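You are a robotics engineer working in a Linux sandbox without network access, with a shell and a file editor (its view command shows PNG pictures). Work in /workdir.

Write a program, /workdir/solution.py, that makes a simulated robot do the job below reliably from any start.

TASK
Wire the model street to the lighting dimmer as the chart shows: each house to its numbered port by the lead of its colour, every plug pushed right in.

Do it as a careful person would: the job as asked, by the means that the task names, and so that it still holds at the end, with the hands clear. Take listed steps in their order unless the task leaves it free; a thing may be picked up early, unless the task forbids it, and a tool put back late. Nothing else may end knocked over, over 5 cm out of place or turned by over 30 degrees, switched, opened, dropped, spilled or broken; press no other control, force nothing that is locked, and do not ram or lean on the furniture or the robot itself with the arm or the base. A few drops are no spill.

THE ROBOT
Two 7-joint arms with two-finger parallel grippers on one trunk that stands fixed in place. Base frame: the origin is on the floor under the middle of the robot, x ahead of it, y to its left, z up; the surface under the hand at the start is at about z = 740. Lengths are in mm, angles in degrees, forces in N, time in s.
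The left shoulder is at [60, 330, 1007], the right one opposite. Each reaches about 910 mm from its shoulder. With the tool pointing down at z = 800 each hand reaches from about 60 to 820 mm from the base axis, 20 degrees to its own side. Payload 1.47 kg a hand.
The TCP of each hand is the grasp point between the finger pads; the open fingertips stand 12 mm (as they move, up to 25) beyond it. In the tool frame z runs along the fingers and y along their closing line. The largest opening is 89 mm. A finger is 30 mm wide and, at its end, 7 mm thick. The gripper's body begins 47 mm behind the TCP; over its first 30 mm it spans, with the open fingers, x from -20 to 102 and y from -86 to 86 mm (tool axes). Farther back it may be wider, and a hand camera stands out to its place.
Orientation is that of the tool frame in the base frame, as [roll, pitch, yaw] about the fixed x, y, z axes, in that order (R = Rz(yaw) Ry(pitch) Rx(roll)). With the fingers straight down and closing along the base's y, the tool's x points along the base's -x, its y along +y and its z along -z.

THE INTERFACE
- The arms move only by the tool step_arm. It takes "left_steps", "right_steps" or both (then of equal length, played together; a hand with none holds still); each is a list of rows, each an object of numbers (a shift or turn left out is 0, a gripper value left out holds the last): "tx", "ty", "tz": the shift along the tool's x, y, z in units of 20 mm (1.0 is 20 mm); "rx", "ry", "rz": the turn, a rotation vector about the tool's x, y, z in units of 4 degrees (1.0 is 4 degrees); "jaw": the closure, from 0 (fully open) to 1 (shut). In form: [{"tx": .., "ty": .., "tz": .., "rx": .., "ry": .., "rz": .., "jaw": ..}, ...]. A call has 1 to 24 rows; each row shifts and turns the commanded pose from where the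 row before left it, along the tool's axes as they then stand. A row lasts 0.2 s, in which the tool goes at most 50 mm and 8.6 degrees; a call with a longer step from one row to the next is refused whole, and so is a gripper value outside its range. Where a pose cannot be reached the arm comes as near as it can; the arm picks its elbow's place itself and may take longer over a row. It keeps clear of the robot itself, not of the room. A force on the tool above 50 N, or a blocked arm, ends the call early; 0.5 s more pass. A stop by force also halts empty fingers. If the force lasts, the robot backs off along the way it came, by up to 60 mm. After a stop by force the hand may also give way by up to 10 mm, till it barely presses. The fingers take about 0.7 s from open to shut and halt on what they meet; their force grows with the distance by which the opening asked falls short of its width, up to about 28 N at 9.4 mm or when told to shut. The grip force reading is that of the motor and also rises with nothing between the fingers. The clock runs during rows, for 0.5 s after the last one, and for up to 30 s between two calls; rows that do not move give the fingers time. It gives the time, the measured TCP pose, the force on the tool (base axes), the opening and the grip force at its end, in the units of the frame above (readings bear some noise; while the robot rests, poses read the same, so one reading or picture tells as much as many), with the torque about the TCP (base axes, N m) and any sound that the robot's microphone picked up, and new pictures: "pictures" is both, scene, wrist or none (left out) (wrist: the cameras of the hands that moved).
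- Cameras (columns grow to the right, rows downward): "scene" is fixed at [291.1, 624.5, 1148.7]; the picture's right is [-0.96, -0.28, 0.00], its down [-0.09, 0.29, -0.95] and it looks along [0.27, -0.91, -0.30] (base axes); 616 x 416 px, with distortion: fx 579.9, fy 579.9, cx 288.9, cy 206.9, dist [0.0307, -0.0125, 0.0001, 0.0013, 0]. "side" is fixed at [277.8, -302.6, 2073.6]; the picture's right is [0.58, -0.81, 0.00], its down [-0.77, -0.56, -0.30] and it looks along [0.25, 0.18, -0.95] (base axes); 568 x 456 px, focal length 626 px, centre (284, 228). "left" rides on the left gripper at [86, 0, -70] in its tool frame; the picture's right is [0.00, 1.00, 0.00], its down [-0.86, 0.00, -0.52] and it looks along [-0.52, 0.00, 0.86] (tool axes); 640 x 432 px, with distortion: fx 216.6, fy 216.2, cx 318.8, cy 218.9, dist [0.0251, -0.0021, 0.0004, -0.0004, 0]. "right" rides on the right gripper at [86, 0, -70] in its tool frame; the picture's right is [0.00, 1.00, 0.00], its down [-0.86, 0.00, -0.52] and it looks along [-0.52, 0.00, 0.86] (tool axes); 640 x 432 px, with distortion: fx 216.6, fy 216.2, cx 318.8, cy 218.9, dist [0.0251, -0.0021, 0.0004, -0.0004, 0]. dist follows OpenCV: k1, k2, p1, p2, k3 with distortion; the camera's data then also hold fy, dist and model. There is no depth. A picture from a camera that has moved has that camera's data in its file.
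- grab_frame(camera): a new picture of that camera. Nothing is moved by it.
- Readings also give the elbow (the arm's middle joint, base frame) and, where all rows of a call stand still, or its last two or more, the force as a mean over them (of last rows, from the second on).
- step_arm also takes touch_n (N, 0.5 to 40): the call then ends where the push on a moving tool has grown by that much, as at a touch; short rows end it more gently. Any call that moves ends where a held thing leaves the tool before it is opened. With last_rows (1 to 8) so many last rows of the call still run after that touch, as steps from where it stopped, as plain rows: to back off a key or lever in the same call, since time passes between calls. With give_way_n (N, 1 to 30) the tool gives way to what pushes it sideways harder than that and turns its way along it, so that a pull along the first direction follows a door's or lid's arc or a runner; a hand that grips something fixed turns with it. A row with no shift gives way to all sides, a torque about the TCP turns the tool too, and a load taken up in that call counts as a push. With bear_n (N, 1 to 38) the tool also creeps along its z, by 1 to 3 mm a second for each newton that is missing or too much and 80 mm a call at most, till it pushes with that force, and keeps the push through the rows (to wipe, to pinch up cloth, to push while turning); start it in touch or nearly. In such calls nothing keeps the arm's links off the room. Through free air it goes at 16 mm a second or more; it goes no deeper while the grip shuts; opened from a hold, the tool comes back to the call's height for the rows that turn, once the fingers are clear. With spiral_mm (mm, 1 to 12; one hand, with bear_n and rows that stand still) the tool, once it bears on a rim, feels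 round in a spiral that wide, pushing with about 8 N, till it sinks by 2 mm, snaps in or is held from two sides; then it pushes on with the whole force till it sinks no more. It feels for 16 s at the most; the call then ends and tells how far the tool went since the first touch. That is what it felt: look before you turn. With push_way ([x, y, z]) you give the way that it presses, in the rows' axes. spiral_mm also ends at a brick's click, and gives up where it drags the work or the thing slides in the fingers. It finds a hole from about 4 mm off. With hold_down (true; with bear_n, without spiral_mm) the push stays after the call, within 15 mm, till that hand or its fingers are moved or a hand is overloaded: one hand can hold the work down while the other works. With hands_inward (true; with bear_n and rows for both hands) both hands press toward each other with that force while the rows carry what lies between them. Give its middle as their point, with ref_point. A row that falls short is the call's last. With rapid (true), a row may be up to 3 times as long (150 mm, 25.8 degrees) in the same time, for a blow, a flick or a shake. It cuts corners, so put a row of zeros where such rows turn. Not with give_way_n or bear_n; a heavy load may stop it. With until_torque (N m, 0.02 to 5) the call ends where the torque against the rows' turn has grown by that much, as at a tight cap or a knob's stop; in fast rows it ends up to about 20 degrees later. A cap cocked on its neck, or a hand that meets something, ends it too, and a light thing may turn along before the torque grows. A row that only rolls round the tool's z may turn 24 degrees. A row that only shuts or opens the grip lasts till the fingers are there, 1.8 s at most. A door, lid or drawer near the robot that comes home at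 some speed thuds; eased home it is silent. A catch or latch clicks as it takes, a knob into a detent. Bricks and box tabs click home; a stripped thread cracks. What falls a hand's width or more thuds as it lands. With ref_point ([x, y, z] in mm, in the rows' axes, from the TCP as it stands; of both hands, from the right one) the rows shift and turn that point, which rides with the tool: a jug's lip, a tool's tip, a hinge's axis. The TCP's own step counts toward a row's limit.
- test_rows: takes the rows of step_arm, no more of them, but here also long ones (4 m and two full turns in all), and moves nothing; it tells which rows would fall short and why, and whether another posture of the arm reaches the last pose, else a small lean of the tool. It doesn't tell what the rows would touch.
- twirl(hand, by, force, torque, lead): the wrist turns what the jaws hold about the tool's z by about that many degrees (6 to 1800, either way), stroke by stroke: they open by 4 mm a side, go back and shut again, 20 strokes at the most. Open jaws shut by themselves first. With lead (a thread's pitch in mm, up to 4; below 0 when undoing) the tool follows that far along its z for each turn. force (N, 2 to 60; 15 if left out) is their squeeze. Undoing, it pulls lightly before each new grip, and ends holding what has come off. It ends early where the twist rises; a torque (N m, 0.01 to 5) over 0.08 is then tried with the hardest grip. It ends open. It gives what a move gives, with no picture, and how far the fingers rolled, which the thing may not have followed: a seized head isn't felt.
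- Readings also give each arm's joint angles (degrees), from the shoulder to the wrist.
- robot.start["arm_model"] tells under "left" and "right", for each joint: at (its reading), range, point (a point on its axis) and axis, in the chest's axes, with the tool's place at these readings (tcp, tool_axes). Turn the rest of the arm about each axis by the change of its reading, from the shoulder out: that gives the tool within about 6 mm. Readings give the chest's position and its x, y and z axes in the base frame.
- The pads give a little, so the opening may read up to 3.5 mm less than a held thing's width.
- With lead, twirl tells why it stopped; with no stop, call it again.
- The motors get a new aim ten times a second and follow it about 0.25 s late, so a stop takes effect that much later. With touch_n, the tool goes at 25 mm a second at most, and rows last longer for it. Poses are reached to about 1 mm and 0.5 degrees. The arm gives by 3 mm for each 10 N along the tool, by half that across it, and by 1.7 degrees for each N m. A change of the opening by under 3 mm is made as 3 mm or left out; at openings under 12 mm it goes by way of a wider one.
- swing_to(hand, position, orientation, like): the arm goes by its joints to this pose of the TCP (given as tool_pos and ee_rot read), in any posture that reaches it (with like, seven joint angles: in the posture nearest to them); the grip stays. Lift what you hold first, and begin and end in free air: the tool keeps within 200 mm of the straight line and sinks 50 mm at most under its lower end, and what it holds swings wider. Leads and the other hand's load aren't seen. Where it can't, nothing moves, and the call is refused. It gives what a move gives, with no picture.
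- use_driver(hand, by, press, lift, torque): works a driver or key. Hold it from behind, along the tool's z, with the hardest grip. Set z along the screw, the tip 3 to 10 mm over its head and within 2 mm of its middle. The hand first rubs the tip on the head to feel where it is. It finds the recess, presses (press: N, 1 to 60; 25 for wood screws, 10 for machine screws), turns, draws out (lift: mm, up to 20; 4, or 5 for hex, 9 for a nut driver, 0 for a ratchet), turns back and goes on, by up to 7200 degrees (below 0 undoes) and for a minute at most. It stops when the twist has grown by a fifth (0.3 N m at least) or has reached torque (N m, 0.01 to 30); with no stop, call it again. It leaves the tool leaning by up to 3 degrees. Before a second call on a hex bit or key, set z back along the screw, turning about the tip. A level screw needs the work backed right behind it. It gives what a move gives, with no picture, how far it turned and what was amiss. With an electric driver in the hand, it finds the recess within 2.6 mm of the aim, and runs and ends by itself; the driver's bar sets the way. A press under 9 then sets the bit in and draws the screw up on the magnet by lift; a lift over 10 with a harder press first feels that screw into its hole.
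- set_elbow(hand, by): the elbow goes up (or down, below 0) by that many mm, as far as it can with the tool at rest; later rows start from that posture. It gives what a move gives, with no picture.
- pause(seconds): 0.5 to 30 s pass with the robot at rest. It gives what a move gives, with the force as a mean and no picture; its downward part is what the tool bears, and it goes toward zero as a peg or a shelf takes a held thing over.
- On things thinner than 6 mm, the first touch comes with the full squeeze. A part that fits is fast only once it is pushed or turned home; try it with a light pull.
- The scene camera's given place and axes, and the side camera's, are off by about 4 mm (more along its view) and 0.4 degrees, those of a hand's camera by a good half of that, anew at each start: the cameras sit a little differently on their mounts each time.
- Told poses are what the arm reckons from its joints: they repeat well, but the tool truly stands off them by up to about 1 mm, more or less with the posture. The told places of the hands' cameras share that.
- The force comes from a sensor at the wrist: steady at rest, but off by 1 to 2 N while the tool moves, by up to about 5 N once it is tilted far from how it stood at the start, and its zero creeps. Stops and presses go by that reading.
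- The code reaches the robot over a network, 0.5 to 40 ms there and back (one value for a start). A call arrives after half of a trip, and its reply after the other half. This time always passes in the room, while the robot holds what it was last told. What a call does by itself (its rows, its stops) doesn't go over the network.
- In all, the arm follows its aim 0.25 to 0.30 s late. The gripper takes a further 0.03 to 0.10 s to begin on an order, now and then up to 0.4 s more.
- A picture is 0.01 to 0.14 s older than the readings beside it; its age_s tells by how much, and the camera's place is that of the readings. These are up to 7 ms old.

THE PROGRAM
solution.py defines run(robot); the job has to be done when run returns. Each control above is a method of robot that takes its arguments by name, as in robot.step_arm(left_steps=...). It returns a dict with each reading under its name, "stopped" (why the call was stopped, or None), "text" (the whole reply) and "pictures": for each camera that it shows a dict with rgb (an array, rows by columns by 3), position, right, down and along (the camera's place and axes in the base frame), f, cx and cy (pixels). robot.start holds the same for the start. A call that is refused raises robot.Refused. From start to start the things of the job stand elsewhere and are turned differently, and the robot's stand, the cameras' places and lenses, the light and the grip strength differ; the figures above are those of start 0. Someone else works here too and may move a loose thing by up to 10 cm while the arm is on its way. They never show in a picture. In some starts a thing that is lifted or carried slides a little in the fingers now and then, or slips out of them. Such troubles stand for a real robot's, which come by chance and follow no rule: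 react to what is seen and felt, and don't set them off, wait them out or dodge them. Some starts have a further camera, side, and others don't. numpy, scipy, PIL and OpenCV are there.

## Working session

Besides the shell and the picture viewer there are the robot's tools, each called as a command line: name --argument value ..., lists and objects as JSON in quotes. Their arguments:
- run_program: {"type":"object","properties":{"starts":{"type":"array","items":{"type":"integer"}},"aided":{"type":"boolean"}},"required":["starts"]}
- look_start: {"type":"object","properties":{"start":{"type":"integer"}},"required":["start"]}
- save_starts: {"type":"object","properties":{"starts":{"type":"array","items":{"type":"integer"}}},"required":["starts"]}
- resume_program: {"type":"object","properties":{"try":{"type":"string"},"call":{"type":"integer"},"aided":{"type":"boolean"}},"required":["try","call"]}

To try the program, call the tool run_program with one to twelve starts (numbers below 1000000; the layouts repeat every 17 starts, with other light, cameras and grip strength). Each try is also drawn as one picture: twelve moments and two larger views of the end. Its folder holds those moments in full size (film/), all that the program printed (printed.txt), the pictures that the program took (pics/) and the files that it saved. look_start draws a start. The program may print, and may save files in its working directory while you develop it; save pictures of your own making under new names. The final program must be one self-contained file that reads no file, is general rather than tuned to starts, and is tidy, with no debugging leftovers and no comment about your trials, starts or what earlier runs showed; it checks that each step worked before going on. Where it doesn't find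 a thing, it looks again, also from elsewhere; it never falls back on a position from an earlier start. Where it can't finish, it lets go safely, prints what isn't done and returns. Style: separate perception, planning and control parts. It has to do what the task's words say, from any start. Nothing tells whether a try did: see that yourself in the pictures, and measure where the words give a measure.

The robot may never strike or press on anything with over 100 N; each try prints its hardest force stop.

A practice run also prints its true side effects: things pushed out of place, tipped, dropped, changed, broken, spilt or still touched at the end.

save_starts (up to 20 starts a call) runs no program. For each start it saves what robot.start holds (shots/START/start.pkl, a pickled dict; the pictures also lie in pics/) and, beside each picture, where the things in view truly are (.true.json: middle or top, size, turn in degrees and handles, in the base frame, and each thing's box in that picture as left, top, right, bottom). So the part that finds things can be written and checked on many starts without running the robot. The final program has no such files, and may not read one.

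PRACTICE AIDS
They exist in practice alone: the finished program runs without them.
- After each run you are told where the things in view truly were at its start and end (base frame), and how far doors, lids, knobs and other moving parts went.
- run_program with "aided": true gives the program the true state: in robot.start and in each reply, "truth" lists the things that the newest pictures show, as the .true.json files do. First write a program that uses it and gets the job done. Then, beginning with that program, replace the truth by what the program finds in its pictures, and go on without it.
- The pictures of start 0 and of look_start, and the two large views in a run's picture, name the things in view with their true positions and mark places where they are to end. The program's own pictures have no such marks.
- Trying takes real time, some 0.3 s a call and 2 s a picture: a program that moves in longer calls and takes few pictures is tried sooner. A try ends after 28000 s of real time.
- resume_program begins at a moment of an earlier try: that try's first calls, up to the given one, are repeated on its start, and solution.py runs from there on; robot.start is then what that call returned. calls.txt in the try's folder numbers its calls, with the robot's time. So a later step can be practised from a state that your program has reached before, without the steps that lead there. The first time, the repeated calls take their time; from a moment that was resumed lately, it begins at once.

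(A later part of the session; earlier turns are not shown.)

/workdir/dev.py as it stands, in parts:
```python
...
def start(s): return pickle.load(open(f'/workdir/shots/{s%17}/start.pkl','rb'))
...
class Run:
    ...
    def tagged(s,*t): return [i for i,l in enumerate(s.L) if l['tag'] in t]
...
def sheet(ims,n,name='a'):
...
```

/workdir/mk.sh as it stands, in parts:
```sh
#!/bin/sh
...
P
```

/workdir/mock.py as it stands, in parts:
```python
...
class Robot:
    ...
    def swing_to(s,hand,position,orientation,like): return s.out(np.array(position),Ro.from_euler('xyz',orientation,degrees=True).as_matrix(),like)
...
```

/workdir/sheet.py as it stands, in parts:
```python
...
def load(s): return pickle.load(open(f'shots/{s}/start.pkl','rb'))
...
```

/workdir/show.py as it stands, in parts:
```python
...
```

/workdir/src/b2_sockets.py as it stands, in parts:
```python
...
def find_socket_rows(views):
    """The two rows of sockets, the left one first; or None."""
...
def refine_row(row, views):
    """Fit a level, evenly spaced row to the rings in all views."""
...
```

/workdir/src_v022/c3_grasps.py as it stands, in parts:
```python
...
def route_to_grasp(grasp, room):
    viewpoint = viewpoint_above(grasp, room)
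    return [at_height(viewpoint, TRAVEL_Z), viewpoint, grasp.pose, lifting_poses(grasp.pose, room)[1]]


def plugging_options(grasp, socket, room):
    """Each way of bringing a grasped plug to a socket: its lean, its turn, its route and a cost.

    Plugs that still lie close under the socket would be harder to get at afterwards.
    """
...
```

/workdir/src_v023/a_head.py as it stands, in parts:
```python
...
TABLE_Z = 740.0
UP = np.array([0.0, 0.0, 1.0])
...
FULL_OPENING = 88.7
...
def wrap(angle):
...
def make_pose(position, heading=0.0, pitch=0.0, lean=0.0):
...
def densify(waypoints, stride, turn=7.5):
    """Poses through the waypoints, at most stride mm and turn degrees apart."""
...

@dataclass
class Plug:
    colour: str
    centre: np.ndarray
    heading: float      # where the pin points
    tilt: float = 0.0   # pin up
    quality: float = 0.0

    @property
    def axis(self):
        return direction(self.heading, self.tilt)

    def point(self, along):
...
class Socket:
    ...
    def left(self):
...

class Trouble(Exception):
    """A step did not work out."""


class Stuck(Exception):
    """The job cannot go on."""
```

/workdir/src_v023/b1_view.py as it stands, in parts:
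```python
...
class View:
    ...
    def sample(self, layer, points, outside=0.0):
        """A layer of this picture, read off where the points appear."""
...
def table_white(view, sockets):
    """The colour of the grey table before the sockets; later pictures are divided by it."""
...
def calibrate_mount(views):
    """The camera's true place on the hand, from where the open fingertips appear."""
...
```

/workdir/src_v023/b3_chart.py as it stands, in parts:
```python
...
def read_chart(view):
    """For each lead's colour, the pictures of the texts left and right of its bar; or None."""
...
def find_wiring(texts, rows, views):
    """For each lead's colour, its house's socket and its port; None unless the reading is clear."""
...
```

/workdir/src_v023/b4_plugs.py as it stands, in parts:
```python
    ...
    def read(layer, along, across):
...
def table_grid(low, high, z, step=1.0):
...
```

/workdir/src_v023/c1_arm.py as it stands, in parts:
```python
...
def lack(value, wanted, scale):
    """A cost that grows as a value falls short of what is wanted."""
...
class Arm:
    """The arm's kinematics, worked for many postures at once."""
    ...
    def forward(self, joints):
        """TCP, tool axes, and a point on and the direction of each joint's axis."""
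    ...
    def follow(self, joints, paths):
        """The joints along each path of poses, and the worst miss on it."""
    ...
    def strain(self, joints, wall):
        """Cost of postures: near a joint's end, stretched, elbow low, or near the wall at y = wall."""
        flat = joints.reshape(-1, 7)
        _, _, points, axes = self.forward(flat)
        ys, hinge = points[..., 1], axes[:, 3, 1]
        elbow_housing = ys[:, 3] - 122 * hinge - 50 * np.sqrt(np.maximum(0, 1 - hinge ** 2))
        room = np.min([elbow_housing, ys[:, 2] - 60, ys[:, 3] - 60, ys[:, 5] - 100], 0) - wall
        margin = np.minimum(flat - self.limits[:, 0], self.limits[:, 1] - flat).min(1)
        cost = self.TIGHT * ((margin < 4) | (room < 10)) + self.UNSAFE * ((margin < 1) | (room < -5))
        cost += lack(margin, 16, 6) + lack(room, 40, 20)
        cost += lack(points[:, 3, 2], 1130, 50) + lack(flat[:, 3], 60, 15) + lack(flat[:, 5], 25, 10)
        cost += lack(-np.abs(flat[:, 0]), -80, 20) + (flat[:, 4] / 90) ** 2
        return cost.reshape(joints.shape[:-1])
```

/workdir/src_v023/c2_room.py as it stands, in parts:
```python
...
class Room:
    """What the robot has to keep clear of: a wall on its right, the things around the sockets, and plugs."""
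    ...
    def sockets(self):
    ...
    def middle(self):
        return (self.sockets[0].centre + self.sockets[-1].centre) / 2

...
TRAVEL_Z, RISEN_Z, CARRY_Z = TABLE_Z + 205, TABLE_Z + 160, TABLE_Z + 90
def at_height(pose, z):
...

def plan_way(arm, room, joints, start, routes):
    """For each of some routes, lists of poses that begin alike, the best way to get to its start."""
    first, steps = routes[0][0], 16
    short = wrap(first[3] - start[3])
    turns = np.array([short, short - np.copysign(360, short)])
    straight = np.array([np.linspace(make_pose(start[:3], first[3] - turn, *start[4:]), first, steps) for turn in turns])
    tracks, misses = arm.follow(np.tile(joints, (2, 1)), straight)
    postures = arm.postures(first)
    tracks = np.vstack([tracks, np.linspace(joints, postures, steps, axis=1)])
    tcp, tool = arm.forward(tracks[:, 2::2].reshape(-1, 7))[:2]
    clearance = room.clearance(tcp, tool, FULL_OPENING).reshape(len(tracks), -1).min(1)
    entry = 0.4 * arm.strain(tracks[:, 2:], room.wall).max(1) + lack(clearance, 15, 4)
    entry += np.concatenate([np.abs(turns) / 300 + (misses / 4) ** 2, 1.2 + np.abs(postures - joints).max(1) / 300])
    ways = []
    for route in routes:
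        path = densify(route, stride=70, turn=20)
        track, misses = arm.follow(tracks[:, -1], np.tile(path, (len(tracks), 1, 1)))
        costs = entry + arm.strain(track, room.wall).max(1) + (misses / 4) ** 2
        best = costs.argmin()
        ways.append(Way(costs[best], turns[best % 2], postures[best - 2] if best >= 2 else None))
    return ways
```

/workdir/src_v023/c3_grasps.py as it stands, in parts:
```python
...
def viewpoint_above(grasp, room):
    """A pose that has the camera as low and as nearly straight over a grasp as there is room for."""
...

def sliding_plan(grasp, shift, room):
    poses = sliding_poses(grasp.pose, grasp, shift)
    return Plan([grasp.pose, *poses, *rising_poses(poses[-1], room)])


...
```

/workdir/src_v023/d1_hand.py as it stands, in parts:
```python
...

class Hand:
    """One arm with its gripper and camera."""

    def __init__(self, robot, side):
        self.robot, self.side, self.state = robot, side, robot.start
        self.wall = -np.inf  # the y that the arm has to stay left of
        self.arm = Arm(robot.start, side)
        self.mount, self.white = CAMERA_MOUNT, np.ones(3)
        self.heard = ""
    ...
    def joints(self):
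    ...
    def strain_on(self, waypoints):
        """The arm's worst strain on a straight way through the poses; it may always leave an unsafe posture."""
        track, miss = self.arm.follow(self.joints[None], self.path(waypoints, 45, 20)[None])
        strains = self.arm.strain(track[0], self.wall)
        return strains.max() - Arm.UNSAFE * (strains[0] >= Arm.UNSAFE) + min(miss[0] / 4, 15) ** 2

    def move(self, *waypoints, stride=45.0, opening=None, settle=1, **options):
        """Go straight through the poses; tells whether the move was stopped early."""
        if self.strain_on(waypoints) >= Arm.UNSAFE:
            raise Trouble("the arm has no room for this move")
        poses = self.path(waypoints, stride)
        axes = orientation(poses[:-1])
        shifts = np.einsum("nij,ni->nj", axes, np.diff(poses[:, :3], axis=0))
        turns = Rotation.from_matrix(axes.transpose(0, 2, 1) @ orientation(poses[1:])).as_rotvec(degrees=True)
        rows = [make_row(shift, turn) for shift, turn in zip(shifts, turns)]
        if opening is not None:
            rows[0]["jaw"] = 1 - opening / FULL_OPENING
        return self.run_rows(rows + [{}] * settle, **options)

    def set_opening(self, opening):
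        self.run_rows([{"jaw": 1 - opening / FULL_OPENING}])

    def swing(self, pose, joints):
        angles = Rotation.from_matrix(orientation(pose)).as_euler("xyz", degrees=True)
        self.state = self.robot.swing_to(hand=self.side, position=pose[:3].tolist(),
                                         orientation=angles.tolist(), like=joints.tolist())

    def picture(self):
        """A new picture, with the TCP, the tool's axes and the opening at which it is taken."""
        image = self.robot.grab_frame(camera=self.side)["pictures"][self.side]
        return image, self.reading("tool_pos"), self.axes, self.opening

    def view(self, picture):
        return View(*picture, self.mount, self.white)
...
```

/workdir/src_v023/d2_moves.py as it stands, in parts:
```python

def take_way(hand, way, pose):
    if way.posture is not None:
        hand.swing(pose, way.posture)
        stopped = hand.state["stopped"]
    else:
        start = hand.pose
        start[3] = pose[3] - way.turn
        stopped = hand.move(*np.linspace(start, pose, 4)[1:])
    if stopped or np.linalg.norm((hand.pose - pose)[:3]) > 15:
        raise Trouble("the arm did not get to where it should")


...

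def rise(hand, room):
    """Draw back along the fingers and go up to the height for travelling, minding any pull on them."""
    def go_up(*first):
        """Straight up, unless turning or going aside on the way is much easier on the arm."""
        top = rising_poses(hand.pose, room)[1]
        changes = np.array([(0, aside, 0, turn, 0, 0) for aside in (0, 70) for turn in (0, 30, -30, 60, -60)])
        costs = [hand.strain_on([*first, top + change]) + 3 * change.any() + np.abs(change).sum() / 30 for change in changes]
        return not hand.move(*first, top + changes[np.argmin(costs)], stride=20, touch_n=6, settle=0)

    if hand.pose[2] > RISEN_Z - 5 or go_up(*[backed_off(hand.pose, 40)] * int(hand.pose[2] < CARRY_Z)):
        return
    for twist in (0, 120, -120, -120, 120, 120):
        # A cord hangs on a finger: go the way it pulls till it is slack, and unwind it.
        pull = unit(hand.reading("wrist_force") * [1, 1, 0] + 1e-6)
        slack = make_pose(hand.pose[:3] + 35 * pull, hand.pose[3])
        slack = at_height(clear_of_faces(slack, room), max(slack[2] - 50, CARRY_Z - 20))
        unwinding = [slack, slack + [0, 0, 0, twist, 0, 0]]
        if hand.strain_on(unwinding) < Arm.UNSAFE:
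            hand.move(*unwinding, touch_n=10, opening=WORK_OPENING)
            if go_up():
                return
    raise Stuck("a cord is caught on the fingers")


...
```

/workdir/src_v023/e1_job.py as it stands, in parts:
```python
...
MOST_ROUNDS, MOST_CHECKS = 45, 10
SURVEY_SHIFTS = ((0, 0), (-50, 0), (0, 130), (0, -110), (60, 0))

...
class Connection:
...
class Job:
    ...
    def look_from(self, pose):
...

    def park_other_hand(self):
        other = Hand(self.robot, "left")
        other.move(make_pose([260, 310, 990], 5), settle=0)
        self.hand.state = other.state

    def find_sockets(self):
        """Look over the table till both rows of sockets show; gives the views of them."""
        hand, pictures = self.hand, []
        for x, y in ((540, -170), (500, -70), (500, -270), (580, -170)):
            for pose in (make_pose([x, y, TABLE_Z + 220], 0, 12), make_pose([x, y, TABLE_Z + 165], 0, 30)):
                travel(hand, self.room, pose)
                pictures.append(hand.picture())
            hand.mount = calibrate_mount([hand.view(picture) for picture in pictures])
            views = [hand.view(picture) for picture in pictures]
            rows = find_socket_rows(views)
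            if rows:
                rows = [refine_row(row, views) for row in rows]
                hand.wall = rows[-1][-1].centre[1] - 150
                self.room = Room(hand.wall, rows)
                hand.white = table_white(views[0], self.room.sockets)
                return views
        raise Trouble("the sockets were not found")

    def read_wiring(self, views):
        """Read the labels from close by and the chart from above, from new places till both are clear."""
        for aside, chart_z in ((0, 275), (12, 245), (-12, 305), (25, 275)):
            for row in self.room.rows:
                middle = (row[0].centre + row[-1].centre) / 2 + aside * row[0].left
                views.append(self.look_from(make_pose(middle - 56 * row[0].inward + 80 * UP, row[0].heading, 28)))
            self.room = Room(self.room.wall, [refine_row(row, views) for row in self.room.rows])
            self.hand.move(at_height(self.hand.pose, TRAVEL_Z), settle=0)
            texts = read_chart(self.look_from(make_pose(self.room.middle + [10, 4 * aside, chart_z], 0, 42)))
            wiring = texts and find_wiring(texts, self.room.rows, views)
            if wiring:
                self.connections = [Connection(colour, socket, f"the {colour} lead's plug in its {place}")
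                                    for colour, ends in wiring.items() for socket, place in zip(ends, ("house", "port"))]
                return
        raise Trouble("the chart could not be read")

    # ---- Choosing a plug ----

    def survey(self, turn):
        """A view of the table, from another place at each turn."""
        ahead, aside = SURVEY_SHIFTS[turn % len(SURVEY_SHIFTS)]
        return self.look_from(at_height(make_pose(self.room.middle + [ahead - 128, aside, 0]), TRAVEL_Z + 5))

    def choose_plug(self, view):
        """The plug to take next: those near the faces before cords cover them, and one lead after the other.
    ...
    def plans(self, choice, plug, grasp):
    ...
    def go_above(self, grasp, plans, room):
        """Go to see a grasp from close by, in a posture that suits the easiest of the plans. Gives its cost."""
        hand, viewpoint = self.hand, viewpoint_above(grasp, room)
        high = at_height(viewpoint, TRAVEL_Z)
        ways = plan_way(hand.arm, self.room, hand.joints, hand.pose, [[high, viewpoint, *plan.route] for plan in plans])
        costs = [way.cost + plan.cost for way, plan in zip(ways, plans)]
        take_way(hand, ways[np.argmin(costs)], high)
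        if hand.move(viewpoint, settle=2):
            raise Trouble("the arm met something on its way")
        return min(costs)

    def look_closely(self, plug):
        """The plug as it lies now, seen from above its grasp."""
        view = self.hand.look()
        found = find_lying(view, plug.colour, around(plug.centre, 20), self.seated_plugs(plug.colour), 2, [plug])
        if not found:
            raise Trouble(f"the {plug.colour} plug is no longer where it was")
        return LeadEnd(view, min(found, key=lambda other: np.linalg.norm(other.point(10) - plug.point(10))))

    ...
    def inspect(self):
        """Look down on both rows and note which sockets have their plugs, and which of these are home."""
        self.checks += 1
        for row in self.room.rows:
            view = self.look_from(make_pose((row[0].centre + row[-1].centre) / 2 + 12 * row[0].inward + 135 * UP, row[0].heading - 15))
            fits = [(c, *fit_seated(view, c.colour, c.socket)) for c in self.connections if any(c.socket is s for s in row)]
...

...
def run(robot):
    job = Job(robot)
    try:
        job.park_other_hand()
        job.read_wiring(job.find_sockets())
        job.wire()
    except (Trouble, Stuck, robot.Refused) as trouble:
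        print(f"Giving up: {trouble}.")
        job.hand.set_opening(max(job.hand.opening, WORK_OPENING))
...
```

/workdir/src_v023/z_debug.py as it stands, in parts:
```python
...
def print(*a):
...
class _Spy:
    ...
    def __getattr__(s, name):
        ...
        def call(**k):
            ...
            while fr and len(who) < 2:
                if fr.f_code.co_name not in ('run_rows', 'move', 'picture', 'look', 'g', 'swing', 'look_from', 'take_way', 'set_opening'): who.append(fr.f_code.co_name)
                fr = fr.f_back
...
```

```bash
cd /workdir && cat > e20.py <<'P'
from dev import *
import re
# all swings of runs: straying of the straight joint path
def stray(arm,q0,q1):
    tr=np.linspace(q0,q1,21); tcp=arm.forward(tr)[0]; a,b=tcp[0],tcp[-1]
    t=np.clip((tcp-a)@(b-a)/((b-a)@(b-a)+1e-9),0,1); return np.linalg.norm(tcp-a-t[:,None]*(b-a),axis=1).max(), min(a[2],b[2])-tcp[:,2].min()
s=pickle.load(open('shots/61/start.pkl','rb')); arm=Arm(s,'right'); R=Run('023',61)
q=np.array([116,48,-111,143,66,44,143.]); st=make_pose([509.2,-269.4,944.7],0,28)
goal=make_pose(R.room.middle+[10,0,275],0,42)
w=plan_way(arm,R.room,q,st,[[goal]])[0]; print(w, stray(arm,q,w.posture))
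out=[]
for f in sorted(glob.glob('runs/02[23]*/trace.txt')):
    prev=None
    for l in open(f):
        m=re.search(r' q \[([^\]]*)\]',l)
        if not m: continue
        qq=np.array([float(x) for x in m.group(1).split(',')]); t=float(l.split()[2])
        if 'SWING' in l and prev is not None: out.append((*stray(arm,prev,qq),np.abs(qq-prev).max(),t-pt))
        prev,pt=qq,t
out=np.array(out); print(len(out)); print(np.percentile(out,[50,90,97,100],axis=0)); print(out[np.argsort(-out[:,0])[:12]]); print(out[np.argsort(-out[:,1])[:8]])
class Rb: pass
for n in list(range(17))+[55,61,62]:
    r=Rb(); r.start=pickle.load(open(f'shots/{n}/start.pkl','rb')); h=Hand(r,'left')
    print(n,[round(h.strain_on([make_pose([260,310,990],hd)])) for hd in (-60,-30,0,30,60,90)])
P
python3 e20.py
```

```text
Way(cost=np.float64(4.209495901138072), turn=np.float64(0.0), posture=array([  43.9,   -9.1,  -20.7,  128.1,  -43. ,   26.7, -124.5])) (np.float64(131.9493009167071), np.float64(130.36668092083323))
219
[[ 40.4  19.9 248.    6.5]
 [154.2 134.3 317.2   7.9]
 [190.6 166.1 320.    9.2]
 [280.8 256.6 332.   10.2]]
[[280.8 256.6 261.    5.9]
 [275.6 235.6 274.    6.1]
 [245.9 198.2 215.    5. ]
 [227.1   0.  281.    6.3]
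 [219.5 208.9 285.    6.3]
 [212.8 198.6 282.    7.2]
 [192.4 166.3 227.    5.3]
 [189.2 164.8 226.    5.8]
 [188.  174.8 237.    6.5]
 [186.5 155.2 305.    6.7]
 [177.3 158.2 239.    5.5]
 [173.1 139.  311.    6.9]]
[[280.8 256.6 261.    5.9]
 [275.6 235.6 274.    6.1]
 [219.5 208.9 285.    6.3]
 [212.8 198.6 282.    7.2]
 [245.9 198.2 215.    5. ]
 [188.  174.8 237.    6.5]
 [192.4 166.3 227.    5.3]
 [169.3 165.9 282.    6.4]]
0 [1202, 1132, 1, 0, 0, 0]
1 [1198, 1129, 1, 0, 0, 0]
2 [1210, 1135, 2, 0, 0, 0]
3 [1181, 1121, 0, 0, 0, 0]
4 [1201, 1130, 1, 0, 0, 0]
5 [1208, 1134, 2, 0, 0, 0]
6 [1209, 1135, 2, 0, 0, 0]
7 [1210, 1135, 2, 0, 0, 0]
8 [1209, 1135, 2, 0, 0, 0]
9 [1197, 1129, 1, 0, 0, 0]
10 [1203, 1132, 1, 0, 0, 0]
11 [1179, 1121, 0, 0, 0, 0]
12 [1203, 1132, 1, 0, 0, 0]
13 [1181, 1121, 0, 0, 0, 0]
14 [1204, 1132, 1, 0, 0, 0]
15 [1195, 1126, 0, 0, 0, 0]
16 [1198, 1130, 1, 0, 0, 0]
55 [1261, 1165, 1112, 0, 0, 0]
61 [1185, 1124, 0, 0, 0, 0]
62 [1235, 1149, 106, 0, 0, 0]
```

```bash
cd /workdir && cat e15.py; sed -i 's/^for f in sorted/for f in sorted/' e15.py; python3 e15.py 022 2>&1 | tail -15
```

```text
from dev import *
import re,glob
for d in sorted(glob.glob(f'runs/{sys.argv[1]}_start*')):
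    st=int(d.split('start')[1]); arm=Arm(start(st),'right'); wall=pickle.load(open(d+'/job.pkl','rb'))['wall']; Q=[];W=[]
    for l in open(d+'/trace.txt'):
        m=re.match(r'\s+(?:\.|SWING) (\w+) ([\d.]+) .* q (\[[^]]*\])',l)
        if m: Q.append(eval(m[3])); W.append(m[1]+'@'+m[2])
    Q=np.array(Q[3:],float); W=W[3:]; M=np.minimum(Q-arm.limits[:,0],arm.limits[:,1]-Q); _,_,P,A=arm.forward(Q); ys,h=P[...,1],A[:,3,1]
    room=np.min([ys[:,3]-122*h-50*np.sqrt(np.maximum(0,1-h**2)),ys[:,2]-60,ys[:,3]-60,ys[:,5]-100],0)-wall
    i=M.min(1).argmin(); k=room.argmin()
    print(st,'margin',M.min(),'j',M[i].argmin()+1,W[i],'n<12:',(M.min(1)<12).sum(),'| wall',room.min().round(),W[k])
34 margin 7.0 j 7 travel@764.4 n<12: 5 | wall 19.0 travel@764.4
35 margin 8.0 j 7 travel@536.3 n<12: 1 | wall 15.0 travel@536.3
36 margin 7.0 j 7 travel@562.6 n<12: 2 | wall 26.0 travel@562.6
38 margin 7.0 j 7 travel@501.5 n<12: 3 | wall 31.0 travel@501.5
40 margin 9.0 j 7 travel@569.5 n<12: 3 | wall 13.0 travel@569.5
41 margin 6.0 j 7 rise@83.8 n<12: 8 | wall 24.0 travel@499.3
43 margin 7.0 j 7 travel@546.9 n<12: 1 | wall 23.0 travel@546.9
44 margin 5.0 j 7 travel@472.6 n<12: 11 | wall 29.0 travel@618.4
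45 margin -1.0 j 7 rise@119.5 n<12: 3 | wall -15.0 rise@119.5
47 margin 0.0 j 7 rise@438.5 n<12: 15 | wall 23.0 travel@509.3
48 margin 5.0 j 7 travel@606.4 n<12: 7 | wall -1.0 rise@398.8
50 margin 6.0 j 7 travel@506.4 n<12: 1 | wall 24.0 travel@506.4
```

```bash
cd /workdir && python3 - <<'P'
def sub(p,old,new):
    s=open(p).read(); assert s.count(old)==1,(p,old,s.count(old)); open(p,'w').write(s.replace(old,new))
def between(p,a,b,new):
    s=open(p).read(); i=s.index(a); j=s.index(b,i) if b else len(s); open(p,'w').write(s[:i]+new+s[j:])
sub('src/c1_arm.py','''        cost = self.TIGHT * ((margin < 4) | (room < 10)) + self.UNSAFE * ((margin < 1) | (room < -5))''',
'''        cost = self.TIGHT * ((margin < 4) | (room < 14)) + self.UNSAFE * ((margin < 1) | (room < 2))''')
sub('src/c1_arm.py','''        return cost.reshape(joints.shape[:-1])
''','''        return cost.reshape(joints.shape[:-1])

    def worst_strain(self, tracks, wall):
        """The worst strain on each track of postures; an unsafe posture may always be left."""
        strains = self.strain(tracks, wall)
        return strains.max(-1) - self.UNSAFE * (strains[..., 0] >= self.UNSAFE)
''')
between('src/c2_room.py','def plan_way(',None,'''def plan_ways(arm, room, joints, start, plans):
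    """The safe ways to the first pose of some plans, which all begin alike; the best for any of them first."""
    first, steps = plans[0].route[0], 16
    short = wrap(first[3] - start[3])
    turns = np.array([short, short - np.copysign(360, short)])
    straight = np.array([np.linspace(make_pose(start[:3], first[3] - turn, *start[4:]), first, steps) for turn in turns])
    tracks, misses = arm.follow(np.tile(joints, (2, 1)), straight)
    postures = arm.postures(first)
    tracks = np.vstack([tracks, np.linspace(joints, postures, steps, axis=1)])
    tcp, tool = arm.forward(tracks[:, 2::2].reshape(-1, 7))[:2]
    clearance = room.clearance(tcp, tool, FULL_OPENING).reshape(len(tracks), -1).min(1)
    safe = (arm.worst_strain(tracks, room.wall) < Arm.UNSAFE) & (clearance > 0)

    def onward(plan):
        path = densify(plan.route, stride=70, turn=20)
        track, missed = arm.follow(tracks[:, -1], np.tile(path, (len(tracks), 1, 1)))
        return plan.cost + arm.strain(track, room.wall).max(1) + (missed / 4) ** 2

    costs = 0.4 * arm.strain(tracks[:, 2:], room.wall).max(1) + lack(clearance, 15, 4) + np.min([*map(onward, plans)], 0)
    costs += np.concatenate([np.abs(turns) / 300 + (misses / 4) ** 2, 1.2 + np.abs(postures - joints).max(1) / 300])
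    return [Way(costs[i], turns[i % 2], postures[i - 2] if i >= 2 else None) for i in costs.argsort() if safe[i]]
''')
between('src/c3_grasps.py','@dataclass\nclass Plan:','def sliding_plan','')
sub('src/c2_room.py','''@dataclass
class Way:''','''@dataclass
class Plan:
    """A route of poses for the hand; for plugging in, also where and how."""
    route: list
    cost: float = 0.0
    socket: Socket = None
    lean: float = 0.0
    turn: float = 0.0


@dataclass
class Way:''')
sub('src/d1_hand.py','''        """The arm's worst strain on a straight way through the poses; it may always leave an unsafe posture."""
        track, miss = self.arm.follow(self.joints[None], self.path(waypoints, 45, 20)[None])
        strains = self.arm.strain(track[0], self.wall)
        return strains.max() - Arm.UNSAFE * (strains[0] >= Arm.UNSAFE) + min(miss[0] / 4, 15) ** 2
''','''        """The arm's worst strain on a straight way through the poses."""
        track, miss = self.arm.follow(self.joints[None], self.path(waypoints, 45, 20)[None])
        return self.arm.worst_strain(track[0], self.wall) + min(miss[0] / 4, 15) ** 2
''')
sub('src/d1_hand.py','rows[0]["jaw"] = 1 - opening / FULL_OPENING','rows[0]["jaw"] = closure(opening)')
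sub('src/d1_hand.py','[{"jaw": 1 - opening / FULL_OPENING}]','[{"jaw": closure(opening)}]')
sub('src/d1_hand.py','''class Hand:''','''def closure(opening):
    return float(np.clip(1 - opening / FULL_OPENING, 0, 1))


class Hand:''')
between('src/d1_hand.py','    def swing(','    def picture','''    def swing(self, pose, joints):
        """Go to a pose by the joints, into the posture nearest to these; tells whether the robot found a way."""
        angles = Rotation.from_matrix(orientation(pose)).as_euler("xyz", degrees=True)
        try:
            self.state = self.robot.swing_to(hand=self.side, position=pose[:3].tolist(),
                                             orientation=angles.tolist(), like=joints.tolist())
        except self.robot.Refused:
            return False
        return True

''')
between('src/d2_moves.py','def take_way','def rise','''def set_out(hand, room, plans):
    """Go through free air to the first pose of some plans, in a posture that suits one of them. Gives the cost."""
    start, goal = hand.pose, plans[0].route[0]
    for way in plan_ways(hand.arm, room, hand.joints, start, plans)[:10]:
        if way.posture is None:
            start[3] = goal[3] - way.turn
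            hand.move(*np.linspace(start, goal, 4)[1:])
        elif not hand.swing(goal, way.posture):
            continue
        if hand.state["stopped"] or np.linalg.norm((hand.pose - goal)[:3]) > 15:
            raise Trouble("the arm did not get to where it should")
        return way.cost
    raise Trouble("the arm found no way")


def travel(hand, room, *route, later=()):
    """Go through free air along a route of poses, in a posture that suits all of it and the later poses."""
    set_out(hand, room, [Plan([*route, *later])])
    if len(route) > 1 and hand.move(*route[1:]):
        raise Trouble("the arm met something on its way")


''')
between('src/e1_job.py','        hand, viewpoint = self.hand, viewpoint_above','    def look_closely','''        viewpoint = viewpoint_above(grasp, room)
        lead_in = [at_height(viewpoint, TRAVEL_Z), viewpoint]
        cost = set_out(self.hand, self.room, [Plan(lead_in + plan.route, plan.cost) for plan in plans])
        if self.hand.move(viewpoint, settle=2):
            raise Trouble("the arm met something on its way")
        return cost

''')
between('src/e1_job.py','    def park_other_hand','    # ---- Choosing a plug','''    def park_other_hand(self):
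        other = Hand(self.robot, "left")
        travel(other, Room(other.wall), make_pose([260, 310, 990], 35))
        self.hand.state = other.state

    def find_sockets(self, place, pictures):
        """Add two pictures of the table from above a place, and find both rows of sockets in them all."""
        hand = self.hand
        for pose in (make_pose([*place, TABLE_Z + 220], 0, 12), make_pose([*place, TABLE_Z + 170], 0, 28)):
            travel(hand, self.room, pose)
            pictures.append(hand.picture())
        hand.mount, hand.white = calibrate_mount([hand.view(picture) for picture in pictures]), np.ones(3)
        views = [hand.view(picture) for picture in pictures]
        rows = find_socket_rows(views)
        if not rows:
            raise Trouble("the sockets were not found")
        hand.wall = rows[-1][-1].centre[1] - 150
        self.room = Room(hand.wall, rows)
        hand.white = table_white(views[0], self.room.sockets)

    def read_wiring(self, aside, pictures):
        """Read the labels from close by and the chart from above, and note which plug goes where."""
        hand = self.hand
        for row in self.room.rows:
            close = make_pose(middle_of(row) + aside * row[0].left - 56 * row[0].inward + 80 * UP, row[0].heading, 28)
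            above = at_height(close, TRAVEL_Z)
            travel(hand, self.room, above, close, later=[above])
            pictures.append(hand.picture())
            hand.move(above, settle=0)
        views = [hand.view(picture) for picture in pictures]
        self.room = Room(hand.wall, [refine_row(row, views) for row in self.room.rows])
        texts = read_chart(self.look_from(make_pose(self.room.middle + [10, 4 * aside, 275 - 2 * aside], 0, 42)))
        wiring = texts and find_wiring(texts, self.room.rows, views)
        if not wiring:
            raise Trouble("the chart could not be read")
        self.connections = [Connection(colour, socket, f"the {colour} lead's plug in its {place}")
                            for colour, ends in wiring.items() for socket, place in zip(ends, ("house", "port"))]

    def study(self):
        """Find the sockets and read the chart, from new places till both are clear."""
        pictures = []
        for *place, aside in STUDY_PLACES:
            try:
                self.find_sockets(place, pictures)
                self.read_wiring(aside, pictures)
                return
            except (Trouble, self.robot.Refused) as trouble:
                print(f"Trying again: {trouble}.")
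        raise Stuck("the wiring could not be made out")

''')
sub('src/e1_job.py','''SURVEY_SHIFTS =''','''STUDY_PLACES = ((535, -160, 0), (490, -60, 12), (500, -260, -12), (470, -160, 24), (560, -110, -6), (440, -210, 6))
SURVEY_SHIFTS =''')
sub('src/e1_job.py','job.read_wiring(job.find_sockets())','job.study()')
sub('src/e1_job.py','make_pose((row[0].centre + row[-1].centre) / 2 + 12','make_pose(middle_of(row) + 12')
sub('src/c2_room.py','''        return (self.sockets[0].centre + self.sockets[-1].centre) / 2''','''        return middle_of(self.sockets)''')
sub('src/a_head.py','''class Trouble(''','''def middle_of(row):
    return (row[0].centre + row[-1].centre) / 2


class Trouble(''')
sub('src/z_debug.py',"'look_from', 'take_way',","'look_from', 'set_out',")
P
./mk.sh; python3 mock.py 013 10 5 2 2>&1 | tail -5; head -30 /tmp/mock/trace.txt | cut -c1-170
```

```text
Giving up: the arm did not get to where it should.
Not done: none of the wiring.
   . travel 1.0 [384.0, -371.6, 1069.7, -0.1, 0.2, -0.0] F [0, 0, 0] g 0.1 op 88.7 q [-63, -42, 38, 126, 25, 89, 147]  
>> Giving up: the arm did not get to where it should.
   . run 2.0 [384.0, -371.6, 1069.7, -0.1, 0.2, 0.0] F [0, 0, 0] g 0.1 op 88.7 q [-63, -42, 38, 126, 25, 89, 147]  
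>> Not done: none of the wiring.
cpu 0.0
```

```bash
cd /workdir && python3 - <<'P'
def sub(p,old,new):
    s=open(p).read(); assert s.count(old)==1,(p,old,s.count(old)); open(p,'w').write(s.replace(old,new))
sub('src/e1_job.py','''        travel(other, Room(other.wall), make_pose([260, 310, 990], 35))
        self.hand.state = other.state
''','''        other.state = self.hand.state
        try:
            travel(other, Room(other.wall), make_pose([260, 310, 990], 35))
        finally:
            self.hand.state = other.state
''')
sub('src/e1_job.py','''    def study(self):
        """Find the sockets and read the chart, from new places till both are clear."""''','''    def prepare(self):
        """Make room, find the sockets and read the chart, from new places till all is clear."""''')
sub('src/e1_job.py','''            try:
                self.find_sockets(place, pictures)''','''            try:
                self.park_other_hand()
                self.find_sockets(place, pictures)''')
sub('src/e1_job.py','''        job.park_other_hand()
        job.study()''','''        job.prepare()''')
sub('src/e1_job.py','''    except (Trouble, Stuck, robot.Refused) as trouble:
        print(f"Giving''','''    except (Trouble, Stuck, robot.Refused) as trouble:
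        print(f"Giving''')
P
cat mock.py; cat res.sh; cat sm.py
```

```text
# smoke test: kinematic mock robot, pictures warped from a logged survey
import sys,os,pickle,numpy as np,cv2
from scipy.spatial.transform import Rotation as Ro
run,st=sys.argv[1:3]; base=int(sys.argv[3]) if len(sys.argv)>3 else 5
L=pickle.load(open(f'/workdir/runs/{run}_start{st}/log.pkl','rb')); S=pickle.load(open(f'/workdir/shots/{int(st)%17}/start.pkl','rb'))
os.makedirs('/tmp/mock',exist_ok=True); os.chdir('/tmp/mock'); G={}; exec(open('/workdir/solution.py').read(),G)
G['MOST_ROUNDS']=int(sys.argv[4]) if len(sys.argv)>4 else 11
class Robot:
    class Refused(Exception): pass
    def __init__(s): s.start=S; s.s=dict(S,text='',stopped=None); s.n=0; s.arm=G['Arm'](S,'right'); s.push=0
    def out(s,p,R,q=None):
        q=np.array(s.s['right_joint angles']) if q is None else np.array(q)
        for pose in np.linspace(G['pose_from_axes'](p,R),G['pose_from_axes'](p,R),2): q=s.arm.converge(q[None],pose[None],6)[0][0]
        s.s=dict(s.s,right_tool_pos=list(p),right_ee_rot=list(Ro.from_matrix(R).as_euler('xyz',degrees=True))); s.s['right_joint angles']=list(q); return s.s
    def step_arm(s,right_steps=None,left_steps=None,**k):
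        s.s=dict(s.s,stopped=None,heard='snap' if 'ref_point' in k else '',time_s=s.s['time_s']+1)
        if right_steps is None: return s.s
        p=np.array(s.s['right_tool_pos']); R=Ro.from_euler('xyz',s.s['right_ee_rot'],degrees=True).as_matrix(); assert 0<len(right_steps)<=24
        for r in right_steps:
            t=20*np.array([r.get(a,0) for a in('tx','ty','tz')]); w=4*np.array([r.get(a,0) for a in('rx','ry','rz')]); assert np.linalg.norm(t)<=50 and np.linalg.norm(w)<=8.6,r
            p=p+R@t; R=R@Ro.from_rotvec(w,degrees=True).as_matrix()
            if 'jaw' in r: assert 0<=r['jaw']<=1; s.s['right_opening']=max(88.7*(1-r['jaw']),12 if r['jaw']==1 else 0)
            if p[2]<765.2: p[2]=765.2
            s.out(p,R)
        return s.s
    def swing_to(s,hand,position,orientation,like): return s.out(np.array(position),Ro.from_euler('xyz',orientation,degrees=True).as_matrix(),like)
    def grab_frame(s,camera):
        s.n+=1
        if s.n<=5: return dict(pictures={camera:L[s.n-1]})
        l=L[base]; p=np.array(s.s['right_tool_pos']); R=Ro.from_euler('xyz',s.s['right_ee_rot'],degrees=True).as_matrix()
        A=R@l['tool'].T@np.array([l['right'],l['down'],l['along']]).T; u,v=np.meshgrid(np.arange(640),np.arange(432))
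        x,y=(u-l['cx'])/l['f'],(v-l['cy'])/l['f']; k=1-l['dist'][0]*(x*x+y*y); d=np.dstack([x*k,y*k,1+0*x])@A.T; c=p+R@[85.5,0,-70]
        P=c+d*np.clip((746-c[2])/np.minimum(d[...,2:],-1e-3),0,3000); V=G['View'](l,l['tcp'],l['tool'],l['opening'],G['CAMERA_MOUNT'])
        return dict(pictures={camera:dict(l,rgb=V.sample(V.rgb,P,100).astype(np.uint8),right=A[:,0],down=A[:,1],along=A[:,2])})
G['run'](Robot())
#!/bin/sh
# res.sh RUN START 'python statements run with job before wire()'
cd /workdir; ./mk.sh
cat >> solution.py <<P

def _run(robot):
    S=_pickle.load(open('/workdir/shots/$(($2 % 17))/start.pkl','rb')); j=_pickle.load(open('/workdir/runs/$1_start$2/job.pkl','rb'))
    for k in ('arm_model','chest position','chest axes'): robot.start.setdefault(k,S[k])
    job=Job(robot); rows=[[Socket(c,h) for c,h in r] for r in j['rows']]; job.room=Room(j["wall"],rows); job.hand.wall=j["wall"]; job.hand.mount,job.hand.white=j['mount'],j['white']
    job.connections=[Connection(k,min(job.room.sockets,key=lambda s:np.linalg.norm(s.centre-c)),k) for k,c,h,home in j['conn']]
    for c in job.connections: c.home=True
    rise(job.hand,job.room); job.hand.set_opening(24); $4
    job.inspect(); job.checks=0
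    $3
    job.wire(); print([c.name for c in job.connections if not c.home])
P
# compact per-run summary
import sys,re,glob
for d in sorted(glob.glob(f'/workdir/runs/{sys.argv[1]}_start{sys.argv[2] if len(sys.argv)>2 else "*"}')):
    out=[]; gaps=[]; mx=0; t=0
    for l in open(d+'/trace.txt'):
        m=re.match(r'# approach \[(\w)\w+\[.*?q([\d.]+), G\[([^]]*)\] o(\d+) w(\d+) (\w+) (\w+) e(-?\d+) c([\d.]+), \[\w+->\[[\d.]+, ([-\d.]+).*?\], (-?\d+), ([-\d.]+)\]',l)
        if m:
            lean=float(m[3].split(',')[5]); out.append(f'| {m[1]}'+('' if m[7]=='firm' else f':L{m[5]}'+('hi' if m[6]=='high' else ''))+(f' l{lean:.0f}' if abs(lean)>10 else '')+(f' e{m[8]}' if m[8] not in('0','-0') else '')+(f' t{float(m[12]):.0f}' if abs(float(m[12]))>180 and m[7]=='firm' else '')); y=float(m[10])
        elif l.startswith('# grip False'): out.append('short')
        elif l.startswith('# slide'): out.append(re.search(r'\[(-?\d+, -?\d+), 0\]\]',l)[1].replace(' ',''))
        elif l.startswith('# lay_down'): out.append('laid')
        elif l.startswith('# draw_out'): out.append('DRAW')
        elif l.startswith('# go_above'): out.append('^'+(f'{float(l.split()[2]):.0f}' if float(l.split()[2])>12 else ''))
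        elif l.startswith('# press '): out.append(f'>{y:.0f}' if 'True' in l else 'NOSNAP')
        elif l.startswith('# press_on'): out.append('SH:'+l.split()[2])
        elif l.startswith('>>'): out.append('!'+l[3:].strip().replace('Trying again: ',''))
        elif l.startswith('# fit_seated'): m=re.search(r'q([-\d.]+), ([-\d.]+)',l); gaps.append(f'{float(m[2]):.1f}'+(f'(q{m[1]})' if float(m[1])<0.8 else ''))
        elif 'Error' in l: out.append(l.strip())
        elif l.startswith('   .') or l.startswith('   SWING'):
            w=l.split()[1]
            if 'spiral' in l or 'SANK' in l or 'sank' in l: out.append('spiral')
            if 'passed its limit' in l: out.append('FORCE:'+w)
            if 'OUT OF REACH' in l: out.append('REACH:'+w)
            if 'leant' in l or 'blocked' in l: out.append('LEAN:'+w)
            if 'left the tool' in l: out.append('left:'+w)
            if 'TOUCH' in l and w in('rise','go_up','slide','carry'): out.append('touch:'+w)
            for h in re.findall(r"heard: ?([^']*)'",l):
                if 'snap' not in h: out.append('heard:'+h[:20])
            t=l.split()[2]
    print(d.split('/')[-1],t,' '.join(out),'\n   gaps',' '.join(gaps[-8:]),f'({len(gaps)//8})')
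```

```bash
cd /workdir && sed -i 's/^class Robot:/G["Job"].park_other_hand=lambda s:None\nclass Robot:/' mock.py && ./mk.sh && python3 mock.py 013 10 5 2 2>&1 | tail -5; head -14 /tmp/mock/trace.txt | cut -c1-150; ls runs/023_start51 runs/023_start51/film; cat snap.py
```

```text
Trying again: the chart could not be read.
Trying again: the chart could not be read.
Trying again: the chart could not be read.
Giving up: the wiring could not be made out.
Not done: none of the wiring.
   SWING travel 0.0 [535.0, -160.0, 960.0, -0.0, 12.0, 0.0] F [0, 0, 0] g 0.1 op 88.7 q [20, -1, 1, 122, -6, 47, -155]  
   pic 0 find_sockets
   . travel 1.0 [535.0, -160.0, 910.0, -0.0, 28.0, 0.0] F [0, 0, 0] g 0.1 op 88.7 q [19, -2, 2, 139, -30, 19, -133]  
   pic 1 find_sockets
   . travel 2.0 [494.9, -30.5, 945.0, -0.1, 28.0, 0.0] F [0, 0, 0] g 0.1 op 88.7 q [27, 0, 11, 128, -33, 33, -117]  
   . travel 3.0 [494.9, -30.5, 878.0, -0.1, 28.0, -0.0] F [0, 0, 0] g 0.1 op 88.7 q [27, 8, 10, 131, -45, 26, -105]  
   pic 2 read_wiring
   . read_wiring 4.0 [494.9, -30.5, 945.0, -0.1, 28.0, -0.0] F [0, 0, 0] g 0.1 op 88.7 q [26, 0, 12, 128, -33, 33, -117]  
   SWING travel 4.0 [495.4, -251.0, 945.0, 0.0, 28.0, -0.0] F [0, 0, 0] g 0.1 op 88.7 q [-51, -39, 64, 147, 55, 34, 153]  
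   . travel 5.0 [495.4, -251.0, 876.8, 0.0, 28.0, -0.0] F [0, 0, 0] g 0.1 op 88.7 q [-59, -27, 79, 150, 62, 17, 148]  
   pic 3 read_wiring
   . read_wiring 6.0 [495.4, -251.0, 945.0, 0.0, 28.0, -0.0] F [0, 0, 0] g 0.1 op 88.7 q [-51, -39, 64, 147, 55, 34, 153]  
   SWING travel 6.0 [561.7, -134.0, 1071.8, -0.0, 42.0, 0.0] F [0, 0, 0] g 0.1 op 88.7 q [-15, -16, 37, 130, -16, 25, -143]  
   pic 4 read_wiring
runs/023_start51:
calls.txt
film
film.png
job.pkl
log.pkl
pics
printed.txt
solution.py
trace.txt

runs/023_start51/film:
00_0s.png
01_31s.png
02_61s.png
03_81s.png
04_112s.png
05_150s.png
06_192s.png
07_239s.png
08_308s.png
09_366s.png
10_459s.png
11_551s.png
import sys,re,glob
for run in sys.argv[1:]:
  for d in sorted(glob.glob(f'/workdir/runs/{run}_start*/trace.txt')):
    L=open(d).read().split('\n'); out=[]
    for i,l in enumerate(L):
        if 'heard: snap' in l:
            f=lambda l:re.search(r'F \[([^]]*)\]',l)
            p=re.search(r'\[([^]]*)\]',l)[1].split(',')
            j=i-1
            while not f(L[j]): j-=1
            out.append(f"y{float(p[1]):.0f}:{f(L[j])[1].replace(' ','')}")
    print(d.split('/')[-2],' '.join(out))
```

```bash
cd /workdir && python3 sm.py 023 51; grep -n -B22 -A3 "press_on_shoulder True" runs/023_start51/trace.txt | cut -c1-135 | head -90
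```

```text
023_start51 551.3 ^ | y l-20 t291 spiral >6 ^ | g l20 >-55 ^ | g >-347 ^ | y:L12hi 18,12 ^ | y >-197 ^ | r >66 ^ | r >-247 ^ | b:L4 e-18 48,24 ^ | b spiral NOSNAP >-297 SH:True ^ | b e-12 t249 >-115 
   gaps 0.6 0.8(q0.78) 1.8 1.1 1.0 -0.0(q0.65) 3.3 1.3 (1)
248-   . step 463.4 [640.7, -296.5, 794.7, 0.1, -0.6, 0.1] F [-28, 0, 0] g 27.4 op 11.9 q [42, 46, -48, 97, 40, 56, 159]  
249-   . step 464.1 [640.7, -296.3, 794.6, 0.0, -0.4, -0.1] F [-31, -1, 0] g 28.2 op 11.9 q [43, 46, -49, 98, 40, 56, 159]  
250-   . step 464.9 [640.7, -296.7, 794.1, 0.4, 0.7, 0.1] F [-22, 0, 1] g 28.2 op 11.9 q [43, 45, -48, 99, 41, 54, 158]  
251-   . step 465.7 [640.7, -296.7, 793.8, 0.2, 1.1, 0.0] F [-11, -1, 0] g 27.9 op 11.9 q [43, 45, -49, 100, 41, 54, 158]  
252-   . step 466.5 [640.7, -296.6, 793.8, 0.1, 1.1, 0.0] F [-3, -1, -1] g 28.2 op 11.9 q [44, 45, -49, 100, 41, 54, 158]  
253-   . step 467.2 [640.7, -296.5, 793.8, 0.1, 1.0, -0.2] F [1, 0, -1] g 27.8 op 11.9 q [44, 45, -49, 99, 41, 54, 158]  
254-# press False
255-   . press_on_shoulder 468.2 [640.0, -297.0, 793.9, 0.1, 0.3, 0.1] F [0, 0, 0] g 0.1 op 20.1 q [43, 45, -49, 99, 41, 55, 158]  
256-   . press_on_shoulder 470.0 [616.2, -296.4, 791.3, 0.1, -0.0, -0.2] F [0, 0, 0] g 0.1 op 20.1 q [46, 42, -50, 105, 40, 52, 158]  
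257-   . press_on_shoulder 471.0 [616.3, -296.3, 791.2, 0.1, -0.0, -0.1] F [0, 0, 0] g 0.3 op 7.5 q [46, 42, -50, 105, 40, 52, 158]  
258-   . press_on_shoulder 472.5 [618.5, -296.7, 790.9, 0.0, -0.1, 0.0] F [-1, 0, 0] g 0.3 op 7.5 q [46, 43, -49, 104, 40, 53, 158] TOU
259-   . step 473.2 [619.3, -296.2, 792.7, -0.0, 0.2, -0.2] F [-3, 0, -1] g 0.3 op 8.2 q [46, 42, -50, 104, 40, 52, 158]  
260-   . step 474.0 [621.1, -296.1, 792.9, -0.0, -0.3, -0.2] F [-6, 0, 0] g 0.1 op 8.2 q [46, 43, -50, 103, 40, 53, 158]  
261-   . step 474.9 [622.0, -296.8, 793.8, 0.5, -0.2, 0.1] F [-8, 0, -1] g 0.3 op 8.2 q [45, 43, -49, 103, 40, 53, 158]  
262-   . step 475.7 [623.5, -296.1, 793.8, -0.1, -0.4, -0.2] F [-10, 0, -1] g 0.1 op 8.2 q [45, 43, -49, 102, 40, 54, 158]  
263-   . step 476.5 [624.6, -296.5, 794.1, -0.1, -0.6, -0.1] F [-10, 0, -2] g 0.1 op 8.2 q [45, 44, -49, 102, 40, 54, 158]  
264-   . step 477.2 [626.5, -296.5, 793.8, 0.4, -0.0, 0.1] F [-12, 0, -2] g 0.1 op 8.2 q [45, 43, -49, 102, 40, 54, 158]  ['heard: snap
265-   . step 478.0 [627.0, -296.3, 793.3, -0.2, -0.4, 0.1] F [-15, -1, -3] g 0.3 op 8.2 q [44, 44, -49, 102, 40, 54, 158]  
266-   . step 478.9 [627.2, -296.6, 792.9, 0.2, -0.4, 0.2] F [-22, 0, 0] g 0.7 op 8.2 q [44, 44, -49, 101, 40, 54, 158]  
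267-   . step 479.7 [626.7, -296.4, 792.9, 0.1, 0.5, -0.1] F [-10, -1, -2] g 0.2 op 8.2 q [45, 43, -49, 103, 40, 53, 158]  
268-   . step 480.5 [626.5, -296.4, 794.4, 0.1, 1.0, -0.0] F [-2, -1, -2] g 0.5 op 8.2 q [45, 43, -49, 103, 41, 52, 158]  
269-# press True
270:# press_on_shoulder True
271-   . handle 481.4 [627.9, -296.4, 795.8, 0.1, 1.5, 0.3] F [0, 0, 0] g 0.1 op 24.1 q [45, 43, -49, 104, 41, 52, 158]  
272-   . go_up 486.4 [604.1, -295.8, 899.1, 0.1, 1.5, 0.3] F [0, 0, 0] g 0.1 op 24.1 q [54, 30, -59, 106, 30, 60, 164]  
273-   . travel 491.9 [573.4, -218.1, 924.8, -179.9, 0.7, 0.5] F [0, 0, 0] g 0.0 op 24.1 q [39, 15, -29, 107, 8, 61, 7]  
```

```bash
cd /workdir && grep -n "34[5-7]\.[0-9], 7[0-9][0-9]\|press" runs/023_start51/trace.txt | cut -c1-170 | sed -n 1,40p | sed 's/ q \[[^]]*\]//' ; cat runs/023_start51/printed.txt | head -20; head -5 runs/023_start51/calls.txt
```

```text
43:# press True
73:# press True
83:# approach [green[588.5, -167.6, 746.0] h-90 q0.85, G[588.5, -159.6, 764.9, -90.0, 0.0, 0.0] o24 w12 touch firm e0 c0.0, [to->[669.8, -347.2, 772.3], -20, 90.05]]
101:# press True
145:# press True
178:# press True
206:# press True
254:# press False
255:   . press_on_shoulder 468.2 [640.0, -297.0, 793.9, 0.1, 0.3, 0.1] F [0, 0, 0] g 0.1 op 20.1  
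256:   . press_on_shoulder 470.0 [616.2, -296.4, 791.3, 0.1, -0.0, -0.2] F [0, 0, 0] g 0.1 op 20.1  
257:   . press_on_shoulder 471.0 [616.3, -296.3, 791.2, 0.1, -0.0, -0.1] F [0, 0, 0] g 0.3 op 7.5  
258:   . press_on_shoulder 472.5 [618.5, -296.7, 790.9, 0.0, -0.1, 0.0] F [-1, 0, 0] g 0.3 op 7.5 TOUCH 
269:# press True
270:# press_on_shoulder True
301:# press True
314:# fit_seated [green[655.5, -346.1, 772.3] h0 q0.85, 3.33]
1 2.2 s step_arm
2 9.2 s swing_to
3 9.2 s grab_frame
4 10.6 s step_arm
5 10.7 s grab_frame
```

```bash
cd /workdir && sed -n 83,104p runs/023_start51/trace.txt | sed 's/ q \[[^]]*\]//' | cut -c1-150;  python3 - <<'P'
from dev import *
R=Run('023',51); I=R.tagged('inspect'); print(I)
ims=[]
for i in I:
    V=R.view(i)
    for c,centre,h,home in R.conn:
        if abs(centre[1]-V.tcp[1])<110:
            S=Socket(centre,h); g=table_grid(centre[:2]-[50,20],centre[:2]+[12,20],centre[2],0.2)
            ims.append(np.clip(V.sample(V.rgb,g)[::-1,::-1,::-1]*130,0,255).astype(np.uint8))
sheet([cv2.resize(i,(200,310)) for i in ims],8)
P
```

```text
# approach [green[588.5, -167.6, 746.0] h-90 q0.85, G[588.5, -159.6, 764.9, -90.0, 0.0, 0.0] o24 w12 touch firm e0 c0.0, [to->[669.8, -347.2, 772.3], 
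   . grip 154.3 [588.2, -159.2, 781.2, -89.9, 0.3, 0.2] F [0, 0, 0] g 0.1 op 24.5  
   . grip 157.0 [588.9, -159.3, 764.4, -89.9, -0.2, 0.0] F [0, 0, 1] g 0.1 op 24.5 TOUCH 
   . grip 158.4 [589.1, -159.2, 764.5, -89.9, -0.2, 0.0] F [0, 0, 0] g 27.7 op 12.2  
# grip True
   . carry 162.0 [589.0, -159.7, 830.3, -89.9, -0.2, 0.0] F [0, 0, 0] g 27.9 op 12.2  
   . carry 172.5 [614.3, -340.8, 791.9, 0.0, 0.1, -20.4] F [0, 0, 0] g 27.9 op 12.2  
   . find_hole 175.3 [640.7, -339.7, 791.1, 0.0, -0.0, -19.8] F [4, 0, -2] g 27.7 op 12.2 TOUCH 
   . step 176.1 [640.8, -339.7, 791.3, -0.0, -0.3, -19.8] F [-1, 1, -2] g 28.5 op 12.2  
   . step 176.8 [641.0, -340.1, 791.1, 0.6, -0.1, -20.0] F [-5, 2, -1] g 28.2 op 12.2  
   . step 177.6 [642.5, -339.5, 791.1, 0.0, -0.2, -19.8] F [-8, 1, 0] g 27.8 op 12.2  
   . step 178.4 [643.3, -339.7, 791.0, -0.1, -0.3, -20.3] F [-12, 1, 1] g 27.9 op 12.2  
   . step 179.2 [644.2, -339.5, 791.3, -0.1, -0.6, -20.3] F [-15, 2, 1] g 27.9 op 12.2  
   . step 179.9 [644.7, -339.5, 791.2, -0.0, -0.5, -20.2] F [-18, 1, 0] g 27.8 op 12.2  
   . step 180.7 [647.1, -339.7, 791.1, 0.1, 0.1, -20.0] F [-16, 0, -2] g 27.6 op 12.2  ['heard: snap']
   . step 181.5 [646.9, -339.8, 790.8, 0.4, 0.7, -19.7] F [-4, 0, -3] g 27.3 op 12.2  
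   . step 182.3 [647.0, -339.6, 790.9, 0.2, 0.4, -20.1] F [-3, 0, -3] g 27.9 op 12.2  
   . step 183.1 [647.1, -339.7, 791.0, 0.1, 0.2, -19.8] F [-3, 0, -2] g 28.1 op 12.2  
# press True
   . handle 184.4 [647.5, -339.0, 792.4, 0.1, 0.7, -19.6] F [0, 0, 0] g 0.1 op 23.5  
   . go_up 189.9 [604.1, -325.3, 899.3, 0.1, 0.7, -19.6] F [0, 0, 0] g 0.1 op 23.5  
   . travel 192.0 [541.9, -140.6, 950.0, -0.0, -0.1, -0.1] F [0, 0, 0] g 0.0 op 23.5  
[25, 26]
```

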